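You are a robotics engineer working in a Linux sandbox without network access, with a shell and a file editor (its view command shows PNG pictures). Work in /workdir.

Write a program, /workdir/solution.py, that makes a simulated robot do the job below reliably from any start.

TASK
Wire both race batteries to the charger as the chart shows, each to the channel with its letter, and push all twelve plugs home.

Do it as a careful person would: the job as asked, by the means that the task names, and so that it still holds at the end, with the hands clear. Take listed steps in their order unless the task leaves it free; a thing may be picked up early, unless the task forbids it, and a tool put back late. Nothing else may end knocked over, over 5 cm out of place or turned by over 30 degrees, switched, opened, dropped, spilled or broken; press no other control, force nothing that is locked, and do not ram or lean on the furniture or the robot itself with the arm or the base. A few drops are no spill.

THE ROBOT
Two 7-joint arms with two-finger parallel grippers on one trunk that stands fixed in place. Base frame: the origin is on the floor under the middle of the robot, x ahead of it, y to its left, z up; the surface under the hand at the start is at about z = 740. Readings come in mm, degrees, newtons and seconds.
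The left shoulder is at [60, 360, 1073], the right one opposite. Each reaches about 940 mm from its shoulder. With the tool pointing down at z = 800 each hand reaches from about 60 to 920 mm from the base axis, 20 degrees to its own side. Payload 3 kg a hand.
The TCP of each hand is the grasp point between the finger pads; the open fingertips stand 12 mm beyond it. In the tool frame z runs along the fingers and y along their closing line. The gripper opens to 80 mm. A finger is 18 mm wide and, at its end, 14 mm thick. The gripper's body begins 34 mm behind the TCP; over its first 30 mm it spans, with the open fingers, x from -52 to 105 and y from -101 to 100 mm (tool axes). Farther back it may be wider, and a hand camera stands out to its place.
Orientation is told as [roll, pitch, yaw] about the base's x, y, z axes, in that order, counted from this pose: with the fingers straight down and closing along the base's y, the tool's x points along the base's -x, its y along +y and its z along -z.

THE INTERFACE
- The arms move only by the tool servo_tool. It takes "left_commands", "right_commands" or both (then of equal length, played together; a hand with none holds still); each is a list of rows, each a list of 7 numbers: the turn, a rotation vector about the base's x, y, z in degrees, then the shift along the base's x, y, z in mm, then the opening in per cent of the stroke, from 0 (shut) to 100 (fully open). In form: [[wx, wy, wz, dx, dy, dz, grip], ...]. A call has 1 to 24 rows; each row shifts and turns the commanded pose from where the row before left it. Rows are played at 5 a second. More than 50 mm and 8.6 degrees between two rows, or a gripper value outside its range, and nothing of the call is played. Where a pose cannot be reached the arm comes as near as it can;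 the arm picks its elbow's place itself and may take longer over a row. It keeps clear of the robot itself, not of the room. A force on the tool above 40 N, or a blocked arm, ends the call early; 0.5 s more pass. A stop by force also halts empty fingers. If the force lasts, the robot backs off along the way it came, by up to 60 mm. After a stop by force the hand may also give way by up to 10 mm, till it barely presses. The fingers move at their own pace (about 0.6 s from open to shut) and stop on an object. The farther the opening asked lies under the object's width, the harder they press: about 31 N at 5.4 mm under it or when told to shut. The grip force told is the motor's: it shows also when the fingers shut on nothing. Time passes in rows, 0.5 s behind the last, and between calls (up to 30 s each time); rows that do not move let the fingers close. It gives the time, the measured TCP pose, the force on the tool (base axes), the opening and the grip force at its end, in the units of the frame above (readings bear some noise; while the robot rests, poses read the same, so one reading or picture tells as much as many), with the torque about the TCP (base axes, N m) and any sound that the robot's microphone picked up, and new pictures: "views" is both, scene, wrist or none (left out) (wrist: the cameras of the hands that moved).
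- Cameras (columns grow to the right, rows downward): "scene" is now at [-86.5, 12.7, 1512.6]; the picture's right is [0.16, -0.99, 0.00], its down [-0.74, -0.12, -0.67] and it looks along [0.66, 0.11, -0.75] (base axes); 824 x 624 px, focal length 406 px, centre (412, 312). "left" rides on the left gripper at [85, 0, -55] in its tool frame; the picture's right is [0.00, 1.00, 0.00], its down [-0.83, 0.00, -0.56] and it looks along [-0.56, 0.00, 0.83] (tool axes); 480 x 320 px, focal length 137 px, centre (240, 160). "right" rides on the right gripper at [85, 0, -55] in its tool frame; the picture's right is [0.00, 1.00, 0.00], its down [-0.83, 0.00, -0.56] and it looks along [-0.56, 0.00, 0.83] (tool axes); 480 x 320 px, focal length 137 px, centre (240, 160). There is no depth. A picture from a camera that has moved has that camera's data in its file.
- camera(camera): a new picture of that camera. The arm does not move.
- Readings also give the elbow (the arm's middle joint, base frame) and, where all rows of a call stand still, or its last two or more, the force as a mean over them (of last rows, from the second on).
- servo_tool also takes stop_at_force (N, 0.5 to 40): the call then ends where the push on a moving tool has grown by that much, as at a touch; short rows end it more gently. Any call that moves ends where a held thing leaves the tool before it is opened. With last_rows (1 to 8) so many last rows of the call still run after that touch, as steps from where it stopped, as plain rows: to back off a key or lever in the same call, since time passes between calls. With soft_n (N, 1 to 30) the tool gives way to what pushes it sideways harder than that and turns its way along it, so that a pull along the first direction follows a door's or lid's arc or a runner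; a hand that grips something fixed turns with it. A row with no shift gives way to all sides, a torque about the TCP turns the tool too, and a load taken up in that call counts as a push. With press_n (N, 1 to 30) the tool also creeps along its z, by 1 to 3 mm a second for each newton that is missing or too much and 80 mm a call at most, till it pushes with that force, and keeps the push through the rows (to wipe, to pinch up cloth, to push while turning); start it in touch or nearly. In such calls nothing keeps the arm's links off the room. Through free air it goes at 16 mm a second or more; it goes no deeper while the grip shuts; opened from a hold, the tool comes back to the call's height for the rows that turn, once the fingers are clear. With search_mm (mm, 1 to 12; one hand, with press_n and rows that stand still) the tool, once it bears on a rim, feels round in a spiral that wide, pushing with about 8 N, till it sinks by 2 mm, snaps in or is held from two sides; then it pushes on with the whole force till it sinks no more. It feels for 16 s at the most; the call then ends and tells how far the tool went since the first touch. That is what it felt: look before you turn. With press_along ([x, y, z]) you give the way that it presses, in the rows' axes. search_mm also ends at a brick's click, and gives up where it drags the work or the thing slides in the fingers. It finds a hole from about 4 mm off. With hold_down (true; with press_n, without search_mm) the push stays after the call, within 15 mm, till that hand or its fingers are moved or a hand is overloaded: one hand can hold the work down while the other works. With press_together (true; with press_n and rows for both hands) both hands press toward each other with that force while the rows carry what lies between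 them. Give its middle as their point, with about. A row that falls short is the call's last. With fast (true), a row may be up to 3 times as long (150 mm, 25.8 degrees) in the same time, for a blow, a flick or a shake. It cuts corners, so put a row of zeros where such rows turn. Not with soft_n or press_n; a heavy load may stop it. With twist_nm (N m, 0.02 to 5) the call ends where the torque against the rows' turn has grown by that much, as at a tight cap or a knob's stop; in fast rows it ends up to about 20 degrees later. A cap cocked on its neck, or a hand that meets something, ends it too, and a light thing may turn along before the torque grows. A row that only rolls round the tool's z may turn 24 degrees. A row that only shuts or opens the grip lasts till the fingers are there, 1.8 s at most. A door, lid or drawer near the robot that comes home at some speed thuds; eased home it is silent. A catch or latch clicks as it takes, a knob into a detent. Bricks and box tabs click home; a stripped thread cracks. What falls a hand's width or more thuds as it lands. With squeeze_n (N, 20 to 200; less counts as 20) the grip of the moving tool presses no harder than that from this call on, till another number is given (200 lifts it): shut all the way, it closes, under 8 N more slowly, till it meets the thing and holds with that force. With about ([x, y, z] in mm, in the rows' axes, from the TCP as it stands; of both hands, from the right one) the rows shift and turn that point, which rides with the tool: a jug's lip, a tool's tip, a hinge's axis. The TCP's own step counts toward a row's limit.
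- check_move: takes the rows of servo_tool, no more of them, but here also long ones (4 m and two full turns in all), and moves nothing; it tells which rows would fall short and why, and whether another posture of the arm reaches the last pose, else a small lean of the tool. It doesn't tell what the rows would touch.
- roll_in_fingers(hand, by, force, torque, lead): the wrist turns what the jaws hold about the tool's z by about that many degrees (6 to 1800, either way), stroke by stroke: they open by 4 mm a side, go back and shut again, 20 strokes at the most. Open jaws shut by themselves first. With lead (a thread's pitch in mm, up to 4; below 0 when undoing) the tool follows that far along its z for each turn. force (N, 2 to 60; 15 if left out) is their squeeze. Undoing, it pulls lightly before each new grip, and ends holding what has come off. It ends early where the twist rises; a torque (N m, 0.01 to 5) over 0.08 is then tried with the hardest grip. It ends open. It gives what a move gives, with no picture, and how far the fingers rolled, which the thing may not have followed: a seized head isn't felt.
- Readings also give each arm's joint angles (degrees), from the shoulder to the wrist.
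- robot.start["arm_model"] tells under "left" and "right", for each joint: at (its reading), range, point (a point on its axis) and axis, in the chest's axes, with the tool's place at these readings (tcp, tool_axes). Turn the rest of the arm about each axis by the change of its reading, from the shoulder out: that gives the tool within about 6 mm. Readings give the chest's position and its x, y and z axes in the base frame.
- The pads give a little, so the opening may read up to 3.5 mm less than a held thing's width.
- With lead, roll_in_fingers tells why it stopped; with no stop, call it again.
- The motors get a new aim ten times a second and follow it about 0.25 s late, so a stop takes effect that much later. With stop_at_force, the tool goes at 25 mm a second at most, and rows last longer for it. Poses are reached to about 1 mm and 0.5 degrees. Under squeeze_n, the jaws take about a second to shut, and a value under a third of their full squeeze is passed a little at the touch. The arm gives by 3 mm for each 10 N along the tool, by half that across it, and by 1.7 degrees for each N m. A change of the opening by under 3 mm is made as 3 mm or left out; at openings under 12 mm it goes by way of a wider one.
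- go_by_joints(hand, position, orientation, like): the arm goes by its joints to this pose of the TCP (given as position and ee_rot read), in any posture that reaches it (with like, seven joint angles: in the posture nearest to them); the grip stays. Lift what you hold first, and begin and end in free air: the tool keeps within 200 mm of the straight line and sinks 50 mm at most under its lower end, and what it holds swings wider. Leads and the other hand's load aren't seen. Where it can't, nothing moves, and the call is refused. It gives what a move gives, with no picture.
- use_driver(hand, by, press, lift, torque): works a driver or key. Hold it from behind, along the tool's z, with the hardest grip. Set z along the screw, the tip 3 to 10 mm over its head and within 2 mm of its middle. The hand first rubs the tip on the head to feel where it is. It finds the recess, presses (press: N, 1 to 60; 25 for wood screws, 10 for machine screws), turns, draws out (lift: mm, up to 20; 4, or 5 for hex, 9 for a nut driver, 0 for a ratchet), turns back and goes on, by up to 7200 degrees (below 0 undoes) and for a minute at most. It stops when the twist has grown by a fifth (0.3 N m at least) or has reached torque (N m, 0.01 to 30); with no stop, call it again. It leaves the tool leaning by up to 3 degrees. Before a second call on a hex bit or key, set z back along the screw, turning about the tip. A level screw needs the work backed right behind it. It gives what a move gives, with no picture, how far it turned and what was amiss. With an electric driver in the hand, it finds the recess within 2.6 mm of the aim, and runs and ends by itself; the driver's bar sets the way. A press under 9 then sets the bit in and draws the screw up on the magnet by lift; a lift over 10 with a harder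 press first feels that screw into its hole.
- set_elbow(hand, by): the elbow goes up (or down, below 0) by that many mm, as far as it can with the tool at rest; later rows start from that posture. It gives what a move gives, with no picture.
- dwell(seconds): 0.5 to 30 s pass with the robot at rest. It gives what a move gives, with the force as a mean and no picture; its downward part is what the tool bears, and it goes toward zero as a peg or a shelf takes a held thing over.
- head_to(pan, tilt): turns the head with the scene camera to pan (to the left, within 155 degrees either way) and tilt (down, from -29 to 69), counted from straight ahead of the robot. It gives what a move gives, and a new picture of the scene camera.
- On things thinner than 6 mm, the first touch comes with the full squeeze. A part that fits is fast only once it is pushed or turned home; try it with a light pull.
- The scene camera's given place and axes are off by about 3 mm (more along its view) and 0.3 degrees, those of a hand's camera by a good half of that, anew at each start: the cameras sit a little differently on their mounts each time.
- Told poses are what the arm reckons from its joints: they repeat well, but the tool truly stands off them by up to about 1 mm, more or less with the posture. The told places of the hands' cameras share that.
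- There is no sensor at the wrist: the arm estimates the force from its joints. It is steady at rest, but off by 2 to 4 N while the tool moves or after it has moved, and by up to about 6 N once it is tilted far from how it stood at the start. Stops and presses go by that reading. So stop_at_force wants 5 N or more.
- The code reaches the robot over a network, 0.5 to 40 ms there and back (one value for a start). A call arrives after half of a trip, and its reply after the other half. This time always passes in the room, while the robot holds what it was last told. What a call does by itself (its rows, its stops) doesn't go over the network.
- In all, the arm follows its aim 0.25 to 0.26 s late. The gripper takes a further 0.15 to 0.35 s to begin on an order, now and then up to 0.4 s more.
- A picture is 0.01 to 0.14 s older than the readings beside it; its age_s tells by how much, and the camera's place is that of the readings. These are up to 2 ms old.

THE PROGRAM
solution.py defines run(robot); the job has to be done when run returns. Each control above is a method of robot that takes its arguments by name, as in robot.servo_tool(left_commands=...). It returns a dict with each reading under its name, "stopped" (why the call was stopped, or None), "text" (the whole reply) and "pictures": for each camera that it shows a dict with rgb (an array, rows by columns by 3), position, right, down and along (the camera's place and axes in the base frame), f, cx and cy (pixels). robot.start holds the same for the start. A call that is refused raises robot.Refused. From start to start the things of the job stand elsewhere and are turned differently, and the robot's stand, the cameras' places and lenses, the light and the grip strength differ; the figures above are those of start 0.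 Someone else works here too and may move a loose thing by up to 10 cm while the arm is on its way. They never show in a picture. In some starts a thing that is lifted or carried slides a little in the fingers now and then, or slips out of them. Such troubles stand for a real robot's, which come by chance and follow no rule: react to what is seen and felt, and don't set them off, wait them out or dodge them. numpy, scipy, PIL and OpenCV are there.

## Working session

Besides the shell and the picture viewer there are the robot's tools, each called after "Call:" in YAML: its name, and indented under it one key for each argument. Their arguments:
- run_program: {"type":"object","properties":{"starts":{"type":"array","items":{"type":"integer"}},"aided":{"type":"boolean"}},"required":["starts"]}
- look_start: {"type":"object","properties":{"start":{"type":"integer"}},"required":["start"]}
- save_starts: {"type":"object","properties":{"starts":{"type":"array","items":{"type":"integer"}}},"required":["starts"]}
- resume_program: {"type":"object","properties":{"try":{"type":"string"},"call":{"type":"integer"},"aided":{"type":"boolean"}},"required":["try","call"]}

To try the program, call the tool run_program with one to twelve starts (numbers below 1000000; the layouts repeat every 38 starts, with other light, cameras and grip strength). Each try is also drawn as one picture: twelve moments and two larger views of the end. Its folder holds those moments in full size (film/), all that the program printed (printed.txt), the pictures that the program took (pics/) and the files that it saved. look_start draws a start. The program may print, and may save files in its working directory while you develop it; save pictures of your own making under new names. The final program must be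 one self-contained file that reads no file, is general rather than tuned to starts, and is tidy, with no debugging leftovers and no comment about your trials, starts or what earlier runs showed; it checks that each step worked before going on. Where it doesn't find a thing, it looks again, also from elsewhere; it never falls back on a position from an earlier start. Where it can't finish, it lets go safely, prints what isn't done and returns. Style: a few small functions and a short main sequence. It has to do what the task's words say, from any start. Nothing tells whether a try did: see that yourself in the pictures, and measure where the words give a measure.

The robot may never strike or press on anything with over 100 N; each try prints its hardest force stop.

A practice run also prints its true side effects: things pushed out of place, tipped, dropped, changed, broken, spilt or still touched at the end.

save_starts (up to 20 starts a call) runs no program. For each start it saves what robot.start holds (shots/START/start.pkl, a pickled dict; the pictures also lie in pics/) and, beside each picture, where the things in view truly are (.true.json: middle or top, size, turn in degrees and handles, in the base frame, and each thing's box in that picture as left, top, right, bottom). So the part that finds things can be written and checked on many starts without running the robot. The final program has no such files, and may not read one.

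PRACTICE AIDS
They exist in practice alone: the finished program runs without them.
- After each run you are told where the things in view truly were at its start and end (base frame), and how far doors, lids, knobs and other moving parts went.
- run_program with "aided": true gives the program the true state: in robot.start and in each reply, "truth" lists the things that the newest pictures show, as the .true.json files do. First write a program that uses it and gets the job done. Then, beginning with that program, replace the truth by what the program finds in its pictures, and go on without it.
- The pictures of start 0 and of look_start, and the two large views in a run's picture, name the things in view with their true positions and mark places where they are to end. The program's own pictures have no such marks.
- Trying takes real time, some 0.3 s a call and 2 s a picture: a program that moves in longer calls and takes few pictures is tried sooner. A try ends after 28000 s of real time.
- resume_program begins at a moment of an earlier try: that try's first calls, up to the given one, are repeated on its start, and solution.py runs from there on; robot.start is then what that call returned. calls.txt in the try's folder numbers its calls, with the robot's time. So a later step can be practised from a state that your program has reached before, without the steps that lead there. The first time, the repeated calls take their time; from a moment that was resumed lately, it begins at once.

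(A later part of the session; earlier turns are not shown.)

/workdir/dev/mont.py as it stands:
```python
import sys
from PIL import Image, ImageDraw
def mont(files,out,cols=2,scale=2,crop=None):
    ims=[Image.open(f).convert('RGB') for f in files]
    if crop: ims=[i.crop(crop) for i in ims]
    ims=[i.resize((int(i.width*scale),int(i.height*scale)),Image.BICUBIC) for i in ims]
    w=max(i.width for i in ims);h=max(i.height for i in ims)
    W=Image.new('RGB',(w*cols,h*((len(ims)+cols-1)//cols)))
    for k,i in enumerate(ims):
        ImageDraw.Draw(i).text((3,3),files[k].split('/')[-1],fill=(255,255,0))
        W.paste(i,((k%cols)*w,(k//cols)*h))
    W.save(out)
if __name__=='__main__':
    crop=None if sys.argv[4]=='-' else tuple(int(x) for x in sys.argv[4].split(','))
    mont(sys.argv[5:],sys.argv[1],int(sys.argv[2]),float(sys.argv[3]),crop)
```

View /workdir/runs/006_start0/film.png

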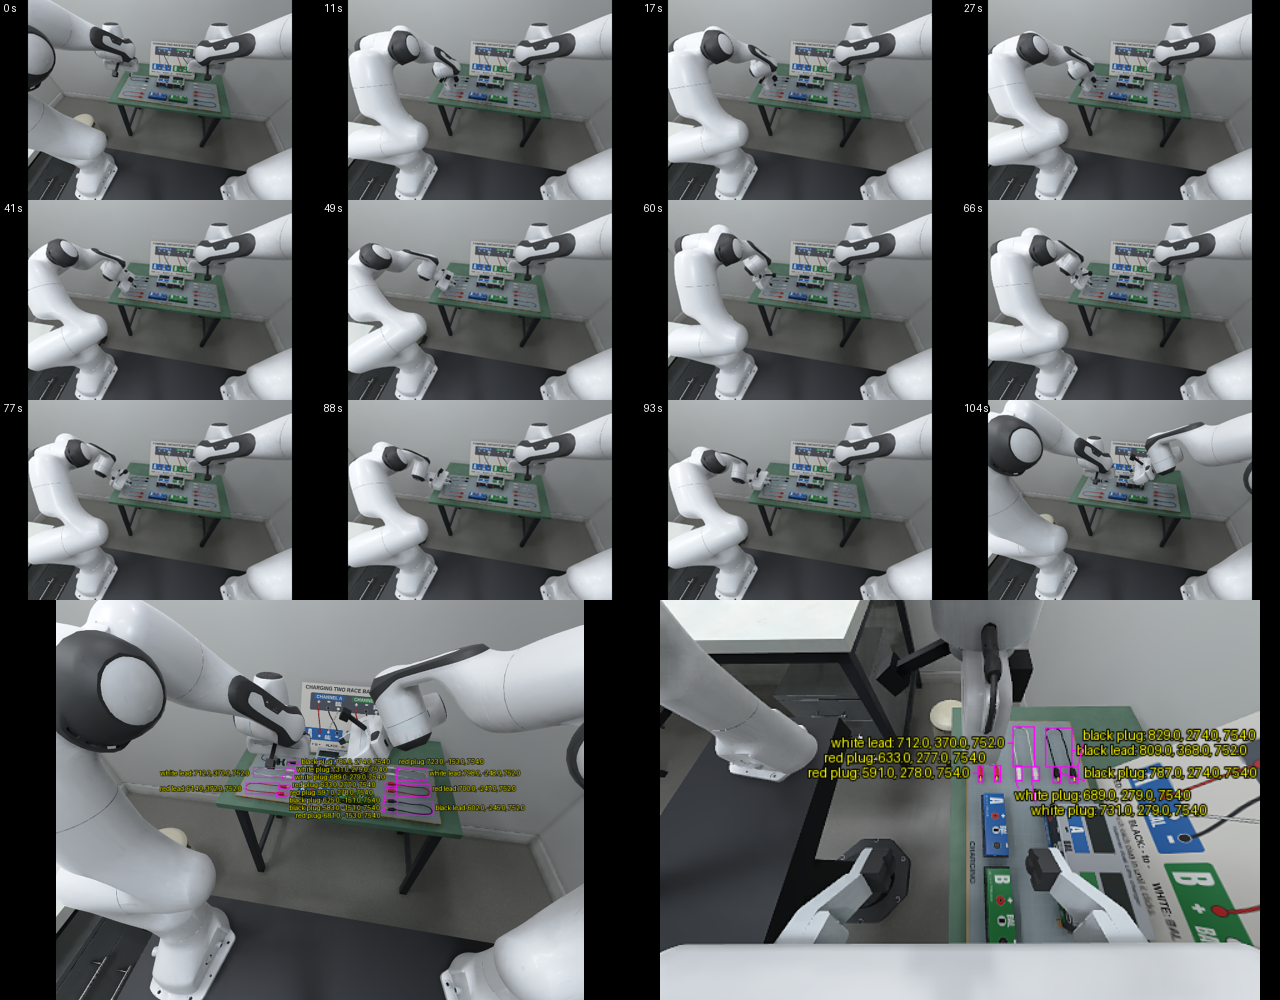

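View /workdir/v/a.png

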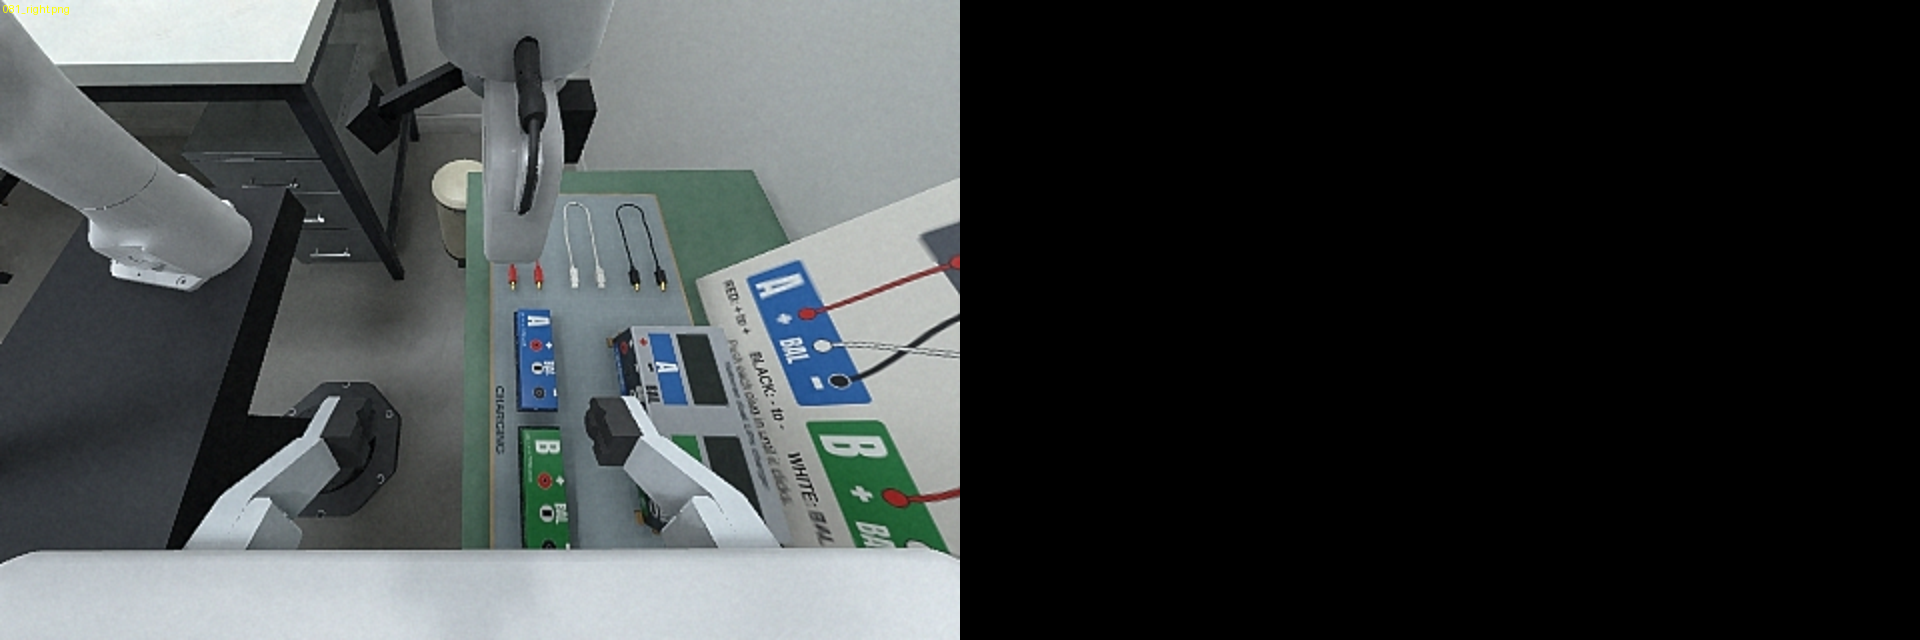

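```bash
cd /workdir; cat > dev/lib0.py <<'E'
import numpy as np
from scipy.spatial.transform import Rotation as Rot
np.set_printoptions(suppress=True,precision=1,linewidth=200)
R0 = np.diag([-1.0, 1.0, -1.0]); UP=np.array([0,0,1.0])
def rpy(r,p,y): return Rot.from_euler('xyz',[r,p,y],degrees=True).as_matrix()@R0
def hd(deg): return np.array([np.cos(np.radians(deg)),np.sin(np.radians(deg)),0])
def plugR(d,top):
    d=np.array(d,float);top=np.array(top,float); return np.stack([d,np.cross(top,d),top],1)
def hold(theta,campin,back=14,lift=None):
    """tool pose in the plug frame (origin shoulder, x to the pin, z top)"""
    t=np.radians(theta); z=np.array([np.sin(t),0,-np.cos(t)]); x=np.array([np.cos(t),0,np.sin(t)])*(1 if campin else -1)
    lift=12*np.cos(t)+9*abs(np.sin(t))-5.5+1.2 if lift is None else lift
    return np.array([-back,0,lift]),np.stack([x,np.cross(z,x),z],1)
def tool(p,Rp,h): return np.array(p,float)+Rp@h[0],Rp@h[1]
class Arm:
    def __init__(s, robot, side):
        s.robot, s.side = robot, side; s.take(robot.start); s.grip = 100.0 if s.gap>70 else (s.gap/0.8 if robot.start[side+'_gripper_force']<3 else 0); s.sync()
    def sync(s): s.cp,s.cR=s.p.copy(),s.R.copy()
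    def take(s, r):
        s.r=r; s.p=np.array(r[s.side+'_position'],float); s.R=rpy(*r[s.side+'_ee_rot']); s.gap=r[s.side+'_finger_gap']; s.F=np.array(r[s.side+'_wrist_force'])
    def rows(s,p,R,step=40,turn=8,n=None):
        w=Rot.from_matrix(R@s.cR.T).as_rotvec(degrees=True); d=np.asarray(p,float)-s.cp
        n=n or int(max(1,np.ceil(np.linalg.norm(d)/step),np.ceil(np.linalg.norm(w)/turn)))
        return [[*(w/n),*(d/n),s.grip]]*n
    def play(s,rows,**k):
        for i in range(0,len(rows),24):
            r=s.robot.servo_tool(**{s.side+'_commands':[[float(x) for x in q] for q in rows[i:i+24]]},**k); s.take(r)
            for q in rows[i:i+24]: s.cp=s.cp+q[3:6]; s.cR=Rot.from_rotvec(q[:3],degrees=True).as_matrix()@s.cR
            extra={a:b for a,b in r.items() if not a.startswith(('left_','right_','chest','head','left j','right j')) and a not in('text','clock','stopped','pictures','truth')}
            if extra: print('   EXTRA',extra)
            if 'press_n' in k: s.sync()
            if r['stopped']: print('   STOP',r['stopped']); s.sync(); break
        return r
    def say(s,tag=''): print(s.side[0],tag,'at',s.p,s.r[s.side+'_ee_rot'],'err',s.p-s.cp,Rot.from_matrix(s.R@s.cR.T).as_rotvec(degrees=True),'F',s.F,'gap',s.gap,s.r[s.side+'_gripper_force'],'t',s.r['clock'])
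    def go(s,p,R=None,step=40,turn=8,tag='go',**k):
        R=s.cR if R is None else R
        r=s.play(s.rows(p,R,step,turn),**k); s.say(tag)
        return r
    def fine(s,p,R,n=2):
        s.go(p,R)
        for i in range(n):
            if np.linalg.norm(s.p-p)<0.35: break
            s.go(s.cp+(p-s.p),R@s.R.T@s.cR,tag='  fine')
    def jaw(s,mm,n=1,**k):
        s.grip=mm/0.8; r=s.play([[0]*6+[s.grip]]*n,**k); s.say('jaw'); return r
    def pic(s): return s.robot.camera(camera=s.side)['pictures'][s.side]
def truth(robot,cam='scene',col=''):
    t=robot.camera(camera=cam)['truth']
    for x in t:
        if 'plug' in x['name'] and col in x['name']: print('   ',x['name'],x['centre'],x.get('yaw'),x.get('tilt'),{k:v for k,v in x.items() if k not in('name','centre','yaw','tilt','size','foot_top_z')})
    return t
E
cat > dev/e4.py <<'E'
def run(robot):
    L=Arm(robot,'left'); Rr=Arm(robot,'right')
    d=hd(-91); Rp=plugR(d,UP); sh=np.array([633,277,754.5])+9.5*d
    h=hold(0,False)
    p,R=tool(sh,Rp,h)
    L.grip=28/.8
    L.go(p+[0,0,40],R); L.fine(p,R); L.pic(); L.jaw(0,3); L.pic()
    L.go(p+[0,0,45]); L.pic()
    a=hd(-1); S=np.array([732.0,151.8,781.0])
    p,R=tool(S-a*(14+25),plugR(a,UP),h)
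    L.go(p+[0,0,25],R,step=20); L.go(p,R)
    p,R=tool(S-a*(14+3),plugR(a,UP),h)
    L.fine(p,R); L.pic(); truth(robot,col='red')
    for i in range(12):
        r=L.go(L.cp+a*2,tag=f'in {2*i+2-3}')
        if L.F[0]<-22: break
    print(r['text'])
    L.pic()
    L.jaw(20,2); L.go(L.cp-a*6+[0,0,50]); L.pic(); truth(robot,col='red')
    L.go([600,300,950],rpy(0,0,0)); L.pic(); truth(robot,col='red')
E
cat dev/lib0.py dev/e4.py > solution.py
```

```text
(no output)
```

Call:
run_program:
  starts: [0]
  aided: true

```text
start 0: the program ran to its end; ended at 27 s after 35 calls; force stops 0; side effects: none; picture: runs/007_start0/film.png
truly, at the start (base frame, mm): red lead middle [614.0, 372.0, 752.0]; red plug middle [591.0, 278.0, 754.0], turned 179.0 degrees; red plug middle [633.0, 277.0, 754.0], turned 179.0 degrees; white lead middle [712.0, 370.0, 752.0]; white plug middle [689.0, 279.0, 754.0], turned 179.0 degrees; white plug middle [731.0, 279.0, 754.0], turned 179.0 degrees; black lead middle [809.0, 368.0, 752.0]; black plug middle [787.0, 274.0, 754.0], turned 179.0 degrees; black plug middle [829.0, 274.0, 754.0], turned 179.0 degrees; black lead middle [602.0, -245.0, 752.0]; black plug middle [583.0, -151.0, 754.0], turned -1.0 degrees; black plug middle [625.0, -151.0, 754.0], turned -1.0 degrees; red lead middle [700.0, -247.0, 752.0]; red plug middle [681.0, -153.0, 754.0], turned -1.0 degrees; red plug middle [723.0, -153.0, 754.0], turned -1.0 degrees; white lead middle [798.0, -248.0, 752.0]
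truly, at the end (base frame, mm): red lead middle [641.0, 230.0, 760.0]; red plug middle [521.0, 218.0, 747.0], turned 117.0 degrees; red plug middle [726.0, 153.0, 781.0], turned -91.0 degrees; white lead middle [714.0, 369.0, 752.0]; white plug middle [691.0, 279.0, 754.0], turned 179.0 degrees; white plug middle [733.0, 278.0, 754.0], turned 179.0 degrees; black lead middle [812.0, 367.0, 752.0]; black plug middle [789.0, 274.0, 754.0], turned 179.0 degrees; black plug middle [831.0, 273.0, 754.0], turned 179.0 degrees; black lead middle [603.0, -245.0, 752.0]; black plug middle [584.0, -151.0, 754.0], turned -1.0 degrees; black plug middle [626.0, -152.0, 754.0], turned -1.0 degrees; red lead middle [701.0, -247.0, 752.0]; red plug middle [682.0, -153.0, 754.0], turned -1.0 degrees; red plug middle [724.0, -154.0, 754.0], turned -1.0 degrees; white lead middle [798.0, -249.0, 752.0]
5 -0.3] [0.  0.3 0.2] F [-5.8  3.2  1.9] gap 11.2 30.7 t 16.8
l in 9 at [712.8 153.2 789.1] [0.1, 0.4, -1.0] err [-0.2  1.4 -0.2] [-0.1  0.2  0.2] F [-4.7  2.5  0.8] gap 11.2 31.3 t 17.5
l in 11 at [713.6 153.4 789.3] [0.2, 0.6, -1.0] err [-1.4  1.6 -0. ] [0.  0.4 0.2] F [-7.   3.4  0.7] gap 11.2 30.7 t 18.2
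l in 13 at [714.7 153.3 789.1] [0.2, 0.6, -1.0] err [-2.3  1.6 -0.2] [0.  0.4 0.2] F [-10.8   2.5   3.1] gap 11.2 31.5 t 19.0
l in 15 at [715.7 153.3 789.3] [0.2, 0.7, -1.0] err [-3.3  1.6 -0. ] [0.  0.5 0.2] F [-14.6   3.4   4.9] gap 11.2 31.1 t 19.7
   EXTRA {'heard': 'snap'}
l in 17 at [719.2 153.1 789.1] [0.1, 0.6, -1.1] err [-1.8  1.4 -0.2] [-0.1  0.4  0.1] F [-8.8  2.5  2.1] gap 11.2 30.9 t 20.4
l in 19 at [719.5 153.1 789.1] [0.2, 0.6, -1.1] err [-3.5  1.5 -0.2] [0.  0.4 0.1] F [-13.7   3.6   3. ] gap 11.2 30.5 t 21.2
l in 21 at [722.  152.5 788.9] [0.2, 0.6, -1.2] err [-3.   0.9 -0.4] [ 0.   0.4 -0. ] F [-11.4   2.3   0.5] gap 11.2 30.9 t 21.9
clock: 21.9
left_position: [722.0, 152.5, 788.9]
left_ee_rot: [0.2, 0.6, -1.2]
left_wrist_force: [-11.4, 2.3, 0.5]
left_torque: [-0.17, 0.13, 0.16]
left_finger_gap: 11.2
left_gripper_force: 30.9
left_joint angles: [22.8, 47.8, -6.3, 90.1, 6.9, 43.1, 12.3]
left_elbow: [330.3, 256.0, 1225.1]
right_position: [558.8, -139.4, 1033.3]
right_ee_rot: [0.0, 0.0, 0.1]
right_wrist_force: [-1.4, -0.2, 0.9]
right_torque: [0.05, -0.08, -0.05]
right_finger_gap: 79.9
right_gripper_force: 0.1
right_joint angles: [19.4, 1.9, 4.5, 122.0, -0.2, 56.2, 23.9]
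right_elbow: [145.1, -323.0, 1386.2]
left joints allow a turn about the tool's z of: [250.0, -120.0]
chest position: [-0.5, 0.2, 1073.1]
chest axes: [[1.0, 0.0, 0.0004], [0.0, 1.0, -0.0001], [-0.0004, 0.0001, 1.0]]
head pan, tilt: [9.3, 48.2]
l jaw at [722.  152.6 788.9] [0.1, 0.5, -1.2] err [-3.   1.  -0.4] [-0.1  0.3  0. ] F [-0.9 -0.4 -0.2] gap 20.2 0.1 t 23.7
l go at [718.5 152.6 838.3] [0.3, 0.2, -1.2] err [-0.5  0.9 -1. ] [ 0.1 -0.  -0. ] F [-0.3  0.6 -0.6] gap 20.2 0.0 t 24.7
    red plug [521.0, 218.0, 747.0] 117.0 83 {}
    red plug [726.0, 153.0, 781.0] -91.0 90 {}
    red plug [682.0, -153.0, 754.0] -1.0 90 {}
    red plug [724.0, -154.0, 754.0] -1.0 90 {}
l go at [599.8 300.6 948.5] [-0.3, 0.1, -0.1] err [-0.2  0.6 -1.5] [-0.3  0.1 -0.1] F [-0.6  0.7 -0.7] gap 20.2 0.0 t 26.5
    red plug [521.0, 218.0, 747.0] 117.0 83 {}
    red plug [726.0, 153.0, 781.0] -91.0 90 {}
    red plug [682.0, -153.0, 754.0] -1.0 90 {}
    red plug [724.0, -154.0, 754.0] -1.0 90 {}
```

```bash
cd /workdir; R=$(ls -d runs/* | tail -1); head -32 $R/printed.txt; F=($(ls $R/pics/*left.png)); python3 dev/mont.py v/a.png 3 1.35 - ${F[@]:1:9}
```

```text
l go at [632.7 280.5 802.4] [-0.2, 0.3, -91.3] err [-0.4 -1.   0.2] [ 0.3  0.2 -0.3] F [-1.7 -0.4  0.7] gap 27.7 0.0 t 3.0
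l go at [633.  281.1 762. ] [-0.2, 0.2, -91.0] err [-0.1 -0.4 -0.2] [0.2 0.2 0. ] F [ 0.   0.1 -0.3] gap 27.7 0.0 t 3.8
l   fine at [633.1 281.7 762.3] [0.5, -0.2, -91.0] err [-0.1 -0.2 -0.1] [-0.  -0.3  0. ] F [-1.2  0.2  0.2] gap 27.7 0.1 t 4.6
l jaw at [633.1 281.9 762.4] [0.5, -0.2, -91.0] err [-0.1  0.  -0. ] [-0.  -0.3  0. ] F [-1.4  0.6  0.3] gap 11.2 30.7 t 6.0
l go at [632.8 281.6 807.2] [0.1, -0.3, -91.0] err [-0.3  0.1  0. ] [-0.1  0.1  0. ] F [-0.6 -0.3 -0.6] gap 11.2 30.9 t 6.9
l go at [678.9 153.4 812.9] [-0.2, 0.0, -1.4] err [-0.1  0.7 -0.8] [-0.2  0.  -0.4] F [-1.8  0.  -0.5] gap 11.2 31.1 t 9.9
l go at [678.7 152.7 788.8] [-0.1, -0.2, -0.8] err [-0.3 -0.   0.1] [-0.1 -0.2  0.2] F [-1.1 -0.3  0.3] gap 11.2 30.9 t 10.7
l go at [700.4 152.5 788.9] [-0.1, -0.1, -0.9] err [-0.6  0.2  0.2] [-0.1 -0.1  0.1] F [-1.   0.7 -0.1] gap 11.2 30.8 t 11.4
l   fine at [701.6 152.5 787.9] [-0.1, -0.1, -0.9] err [-0.   0.3 -0.6] [-0.2 -0.2  0.2] F [-0.3  1.  -0.3] gap 11.2 31.0 t 12.1
l   fine at [701.  151.7 789.3] [0.1, 0.4, -1.2] err [-0.  -0.3 -0. ] [-0.1  0.2 -0. ] F [0.2 1.  0.9] gap 11.2 31.1 t 13.0
    red plug [521.0, 215.0, 747.0] 122.0 83 {}
    red plug [705.0, 151.0, 781.0] -92.0 89 {}
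    red plug [681.0, -153.0, 754.0] -1.0 90 {}
    red plug [723.0, -153.0, 754.0] -1.0 90 {}
l in -1 at [702.5 152.2 788.7] [0.1, 0.4, -1.2] err [-0.5  0.2 -0.6] [-0.1  0.2 -0. ] F [ 0.8  0.9 -0.8] gap 11.2 31.2 t 13.8
l in 1 at [704.5 152.7 788.6] [0.1, 0.4, -1.2] err [-0.5  0.7 -0.7] [-0.1  0.2 -0. ] F [-0.6  1.1 -0.2] gap 11.2 30.7 t 14.5
l in 3 at [705.8 152.3 788.7] [0.1, 0.5, -1.1] err [-1.2  0.4 -0.6] [-0.1  0.3  0.1] F [-5.   1.5  1. ] gap 11.2 31.2 t 15.3
l in 5 at [707.9 153.1 789.1] [0.1, 0.4, -1.0] err [-1.1  1.2 -0.2] [-0.1  0.2  0.2] F [-7.2  3.6  2.2] gap 11.2 31.2 t 16.0
l in 7 at [709.3 153.3 789. ] [0.2, 0.5, -1.0] err [-1.7  1.5 -0.3] [0.  0.3 0.2] F [-5.8  3.2  1.9] gap 11.2 30.7 t 16.8
l in 9 at [712.8 153.2 789.1] [0.1, 0.4, -1.0] err [-0.2  1.4 -0.2] [-0.1  0.2  0.2] F [-4.7  2.5  0.8] gap 11.2 31.3 t 17.5
l in 11 at [713.6 153.4 789.3] [0.2, 0.6, -1.0] err [-1.4  1.6 -0. ] [0.  0.4 0.2] F [-7.   3.4  0.7] gap 11.2 30.7 t 18.2
l in 13 at [714.7 153.3 789.1] [0.2, 0.6, -1.0] err [-2.3  1.6 -0.2] [0.  0.4 0.2] F [-10.8   2.5   3.1] gap 11.2 31.5 t 19.0
l in 15 at [715.7 153.3 789.3] [0.2, 0.7, -1.0] err [-3.3  1.6 -0. ] [0.  0.5 0.2] F [-14.6   3.4   4.9] gap 11.2 31.1 t 19.7
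   EXTRA {'heard': 'snap'}
l in 17 at [719.2 153.1 789.1] [0.1, 0.6, -1.1] err [-1.8  1.4 -0.2] [-0.1  0.4  0.1] F [-8.8  2.5  2.1] gap 11.2 30.9 t 20.4
l in 19 at [719.5 153.1 789.1] [0.2, 0.6, -1.1] err [-3.5  1.5 -0.2] [0.  0.4 0.1] F [-13.7   3.6   3. ] gap 11.2 30.5 t 21.2
l in 21 at [722.  152.5 788.9] [0.2, 0.6, -1.2] err [-3.   0.9 -0.4] [ 0.   0.4 -0. ] F [-11.4   2.3   0.5] gap 11.2 30.9 t 21.9
clock: 21.9
left_position: [722.0, 152.5, 788.9]
left_ee_rot: [0.2, 0.6, -1.2]
left_wrist_force: [-11.4, 2.3, 0.5]
left_torque: [-0.17, 0.13, 0.16]
```

View /workdir/v/a.png

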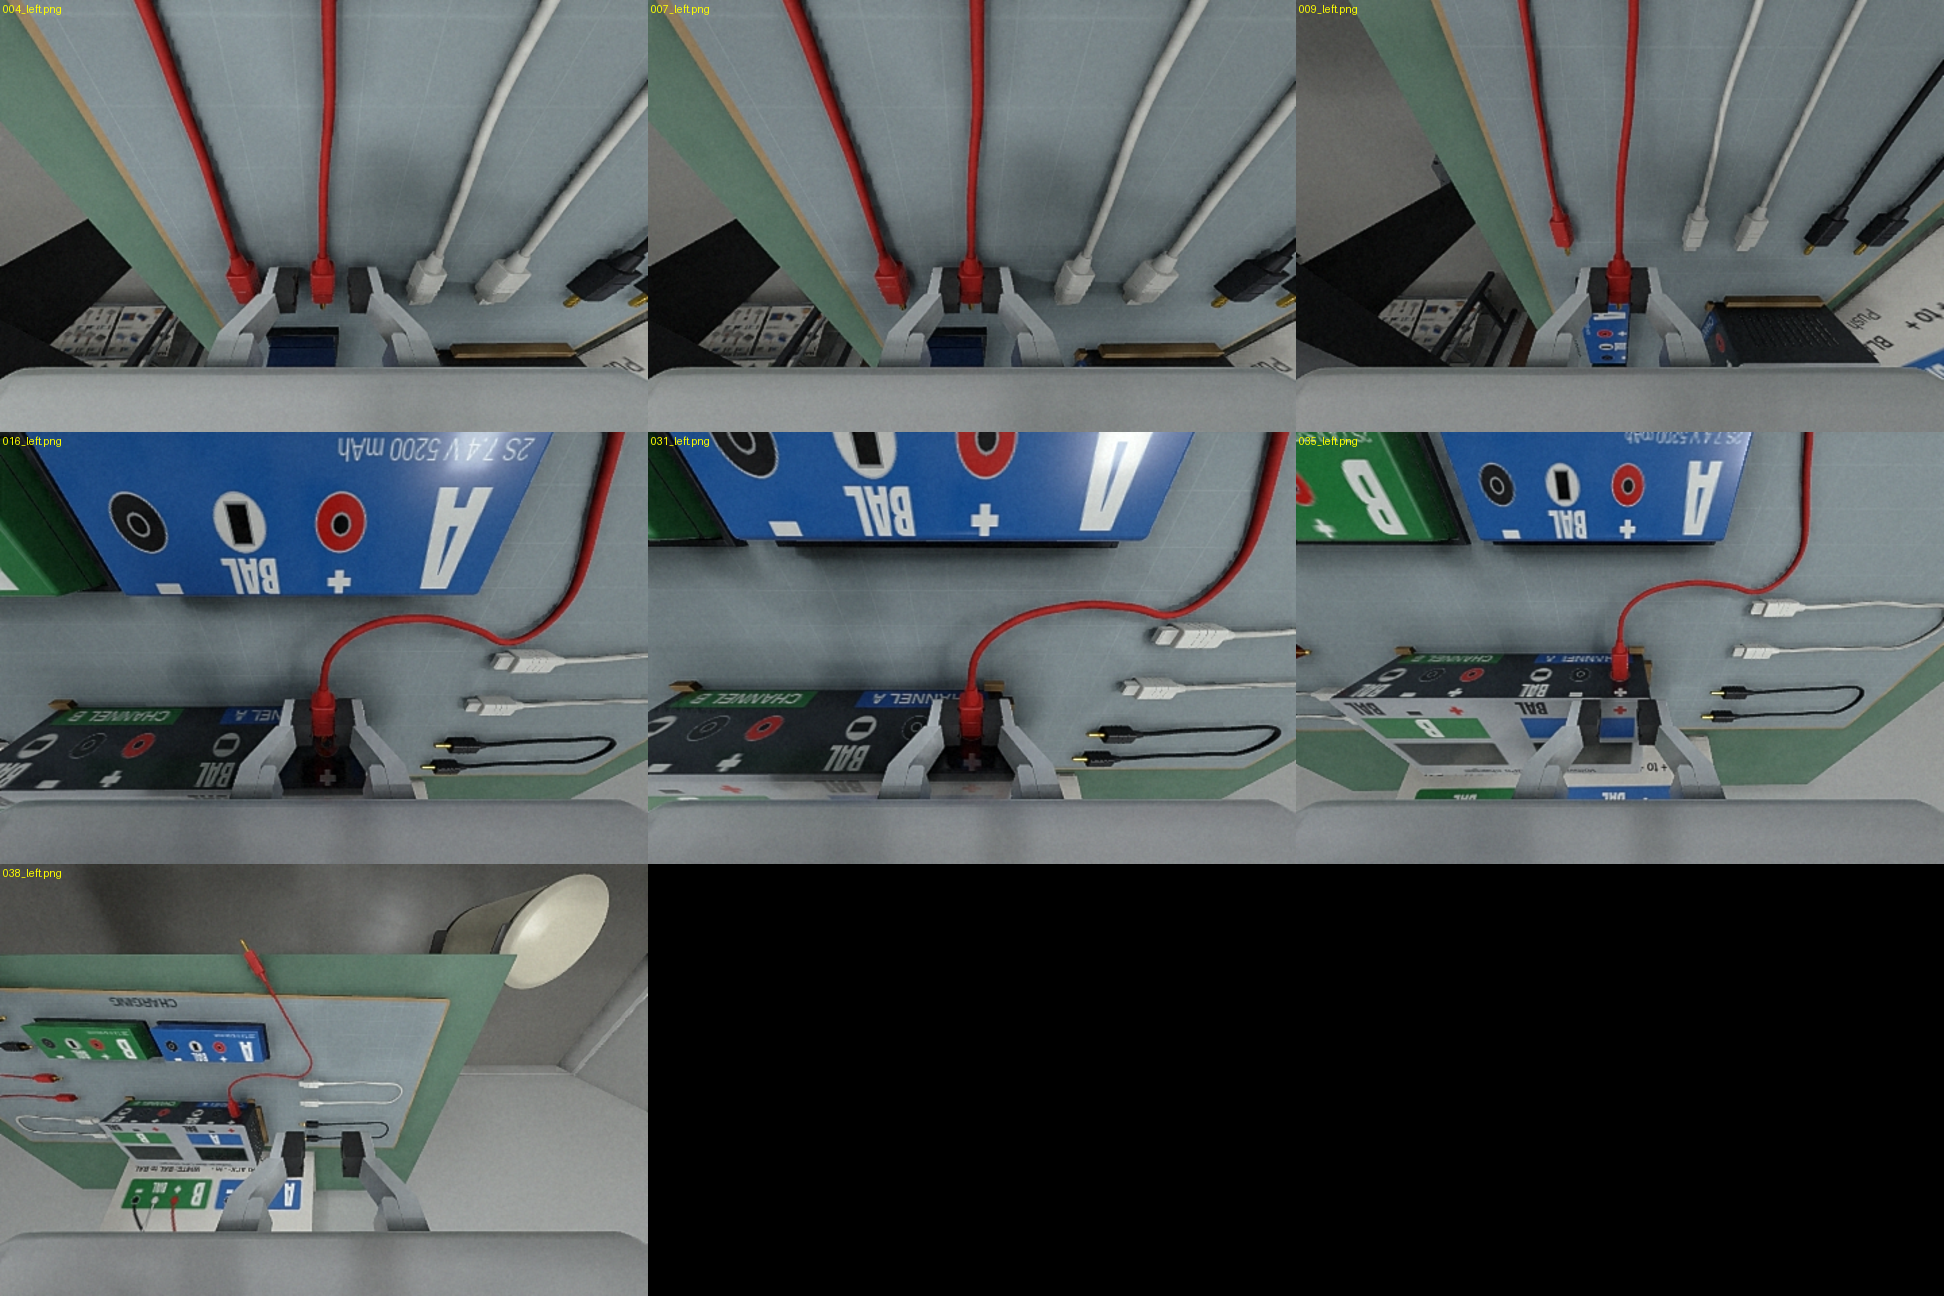

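```bash
cd /workdir; cat > dev/e5.py <<'E'
def charger(robot,A,c,heading,S,white,off=(0,0)):
    d=hd(heading); Rp=plugR(d,UP); nose=8 if white else 14
    sh=np.array(c,float)+(12.5 if white else 9.5)*d
    h=hold(0,False); p,R=tool(sh,Rp,h)
    A.grip=28/.8
    A.go(p+[0,0,75],R); A.go(p,R); A.jaw(0,1)
    A.go(p+[0,0,60])
    a=hd(-1); S=np.array(S)+[0,*off]
    p,R=tool(S-a*(nose+25),plugR(a,UP),h)
    A.go(p+[0,0,35],R,step=20)
    p,R=tool(S-a*(nose+3),plugR(a,UP),h)
    A.go(p-a*8,R);A.fine(p,R,1)
    home=tool(S,plugR(a,UP),h)[0]
    r=A.play([[0]*6+[0]]*3,press_n=9,search_mm=4,press_along=list(a)); A.say('search'); print(r['text'].split('\n')[:3], 'depth',(A.p-home)@a)
    for i in range(10):
        r=A.go(A.cp+a*1.5,tag=f'in {(A.p-home)@a:.1f}')
        if r.get('heard') or A.F[0]<-27: break
    A.jaw(20,1); A.go(A.p-a*4+[0,0,80])
    A.go([690,230*np.sign(S[1]-60)+60,930],rpy(0,0,0)); truth(robot,A.side)
def run(robot):
    L=Arm(robot,'left'); Rr=Arm(robot,'right')
    Rr.go([500,-350,1000])
    charger(robot,L,[591,278,754.5],-91,[732,153,781],False)
    charger(robot,L,[787,274,754.5],-91,[731.5,121,781],False,(2.5,0))
    charger(robot,L,[689,279,754.5],-91,[731,89,781],True)
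    L.go([500,450,1000])
    charger(robot,Rr,[779,-157,754.5],89,[729,-31,781],True,(0,2))
    charger(robot,Rr,[583,-151,754.5],89,[729.5,1,781],False)
    charger(robot,Rr,[681,-153,754.5],89,[730,33,781],False,(-2.5,-2))
    Rr.go([500,-350,1000]); truth(robot)
E
cat dev/lib0.py dev/e5.py > solution.py
```

```text
(no output)
```

Call:
run_program:
  starts: [0]
  aided: true

```text
start 0: the program ran to its end; ended at 216 s after 121 calls; force stops 4, the hardest at 40 N; side effects: none; picture: runs/008_start0/film.png
truly, at the start (base frame, mm): red lead middle [614.0, 372.0, 752.0]; red plug middle [591.0, 278.0, 754.0], turned 179.0 degrees; red plug middle [633.0, 277.0, 754.0], turned 179.0 degrees; white lead middle [712.0, 370.0, 752.0]; white plug middle [689.0, 279.0, 754.0], turned 179.0 degrees; white plug middle [731.0, 279.0, 754.0], turned 179.0 degrees; black lead middle [809.0, 368.0, 752.0]; black plug middle [787.0, 274.0, 754.0], turned 179.0 degrees; black plug middle [829.0, 274.0, 754.0], turned 179.0 degrees; black lead middle [602.0, -245.0, 752.0]; black plug middle [583.0, -151.0, 754.0], turned -1.0 degrees; black plug middle [625.0, -151.0, 754.0], turned -1.0 degrees; red lead middle [700.0, -247.0, 752.0]; red plug middle [681.0, -153.0, 754.0], turned -1.0 degrees; red plug middle [723.0, -153.0, 754.0], turned -1.0 degrees; white lead middle [798.0, -248.0, 752.0]
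truly, at the end (base frame, mm): red lead middle [643.0, 173.0, 766.0]; red plug middle [757.0, 147.0, 781.0], turned -93.0 degrees; red plug middle [700.0, 247.0, 755.0], turned -72.0 degrees; white lead middle [736.0, 366.0, 752.0]; white plug middle [723.0, 276.0, 754.0], turned -173.0 degrees; white plug middle [766.0, 276.0, 754.0], turned -174.0 degrees; black lead middle [834.0, 362.0, 752.0]; black plug middle [821.0, 268.0, 754.0], turned -174.0 degrees; black plug middle [865.0, 268.0, 754.0], turned -174.0 degrees; black lead middle [620.0, -246.0, 752.0]; black plug middle [609.0, -152.0, 754.0], turned -9.0 degrees; black plug middle [659.0, -156.0, 754.0], turned -10.0 degrees; red lead middle [715.0, -249.0, 752.0]; red plug middle [704.0, -155.0, 754.0], turned -7.0 degrees; red plug middle [750.0, -158.0, 754.0], turned -9.0 degrees; white lead middle [813.0, -253.0, 752.0]
.3  28.3 787.8] [0.2, -0.1, -1.0] err [ 1.3 -2.7  1.1] [ 0.2 -0.1  0. ] F [-0.1 -1.3  0.1] gap 0.0 24.5 t 197.3
   EXTRA {'stops so far': '4, the hardest at 40 N'}
r   fine at [699.8  30.4 786.6] [0.2, -0.1, -1.0] err [ 2.1 -3.4  1. ] [ 0.4 -0.2  0. ] F [ 0.6 -2.3  0.5] gap 0.0 24.3 t 198.1
   EXTRA {'the right tool went since the first touch': [0.4, -7.7, 6.5], 'stops so far': '4, the hardest at 40 N'}
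r search at [757.   21.1 792.4] [-0.3, -0.1, -1.5] err [0. 0. 0.] [0. 0. 0.] F [-18.4  -6.6   3.4] gap 0.0 24.4 t 207.6
['clock: 207.6', 'left_position: [499.9, 449.0, 1000.0]', 'left_ee_rot: [0.1, 0.1, 0.2]'] depth 41.15994038973298
   EXTRA {'stops so far': '4, the hardest at 40 N'}
r in 41.2 at [757.3  21.1 792.3] [-0.4, -0.1, -1.8] err [-1.2  0.  -0.1] [-0.1  0.  -0.3] F [-29.8 -10.2   9. ] gap 0.0 24.0 t 208.3
   EXTRA {'stops so far': '4, the hardest at 40 N'}
r jaw at [757.4  21.3 792.2] [-0.5, -0.4, -2.2] err [-1.1  0.2 -0.2] [-0.2 -0.3 -0.7] F [-1.9 -0.4  0.2] gap 20.0 0.0 t 210.7
   EXTRA {'stops so far': '4, the hardest at 40 N'}
r go at [756.2  21.  872. ] [-0.4, -0.1, -0.9] err [ 2.8 -0.4 -0.2] [-0.1  0.   0.6] F [-0.5 -0.1  0.6] gap 20.0 0.0 t 211.8
   EXTRA {'stops so far': '4, the hardest at 40 N'}
r go at [ 692.8 -171.4  929.5] [0.1, 0.2, 0.8] err [ 2.8 -1.4 -0.5] [0.1 0.2 0.8] F [0.7 0.3 1.4] gap 20.0 0.1 t 213.8
    red plug [757.0, 147.0, 781.0] -93.0 91 {}
    red plug [700.0, 247.0, 755.0] -72.0 90 {}
    white plug [723.0, 276.0, 754.0] -173.0 90 {}
    white plug [766.0, 276.0, 754.0] -174.0 90 {}
    black plug [821.0, 268.0, 754.0] -174.0 90 {}
    black plug [865.0, 268.0, 754.0] -174.0 90 {}
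    black plug [609.0, -152.0, 754.0] -9.0 90 {}
    black plug [659.0, -156.0, 754.0] -10.0 90 {}
    red plug [704.0, -155.0, 754.0] -7.0 90 {}
    red plug [750.0, -158.0, 754.0] -9.0 90 {}
   EXTRA {'stops so far': '4, the hardest at 40 N'}
r go at [ 503.5 -350.4  998.9] [0.2, 0.0, 0.8] err [ 3.5 -0.4 -1.1] [0.2 0.  0.8] F [ 0.7  0.3 -0.7] gap 20.0 0.2 t 215.8
    red plug [757.0, 147.0, 781.0] -93.0 91 {}
    red plug [700.0, 247.0, 755.0] -72.0 90 {}
    white plug [723.0, 276.0, 754.0] -173.0 90 {}
    white plug [766.0, 276.0, 754.0] -174.0 90 {}
    black plug [821.0, 268.0, 754.0] -174.0 90 {}
    black plug [865.0, 268.0, 754.0] -174.0 90 {}
    black plug [609.0, -152.0, 754.0] -9.0 90 {}
    black plug [659.0, -156.0, 754.0] -10.0 90 {}
    red plug [704.0, -155.0, 754.0] -7.0 90 {}
    red plug [750.0, -158.0, 754.0] -9.0 90 {}
```

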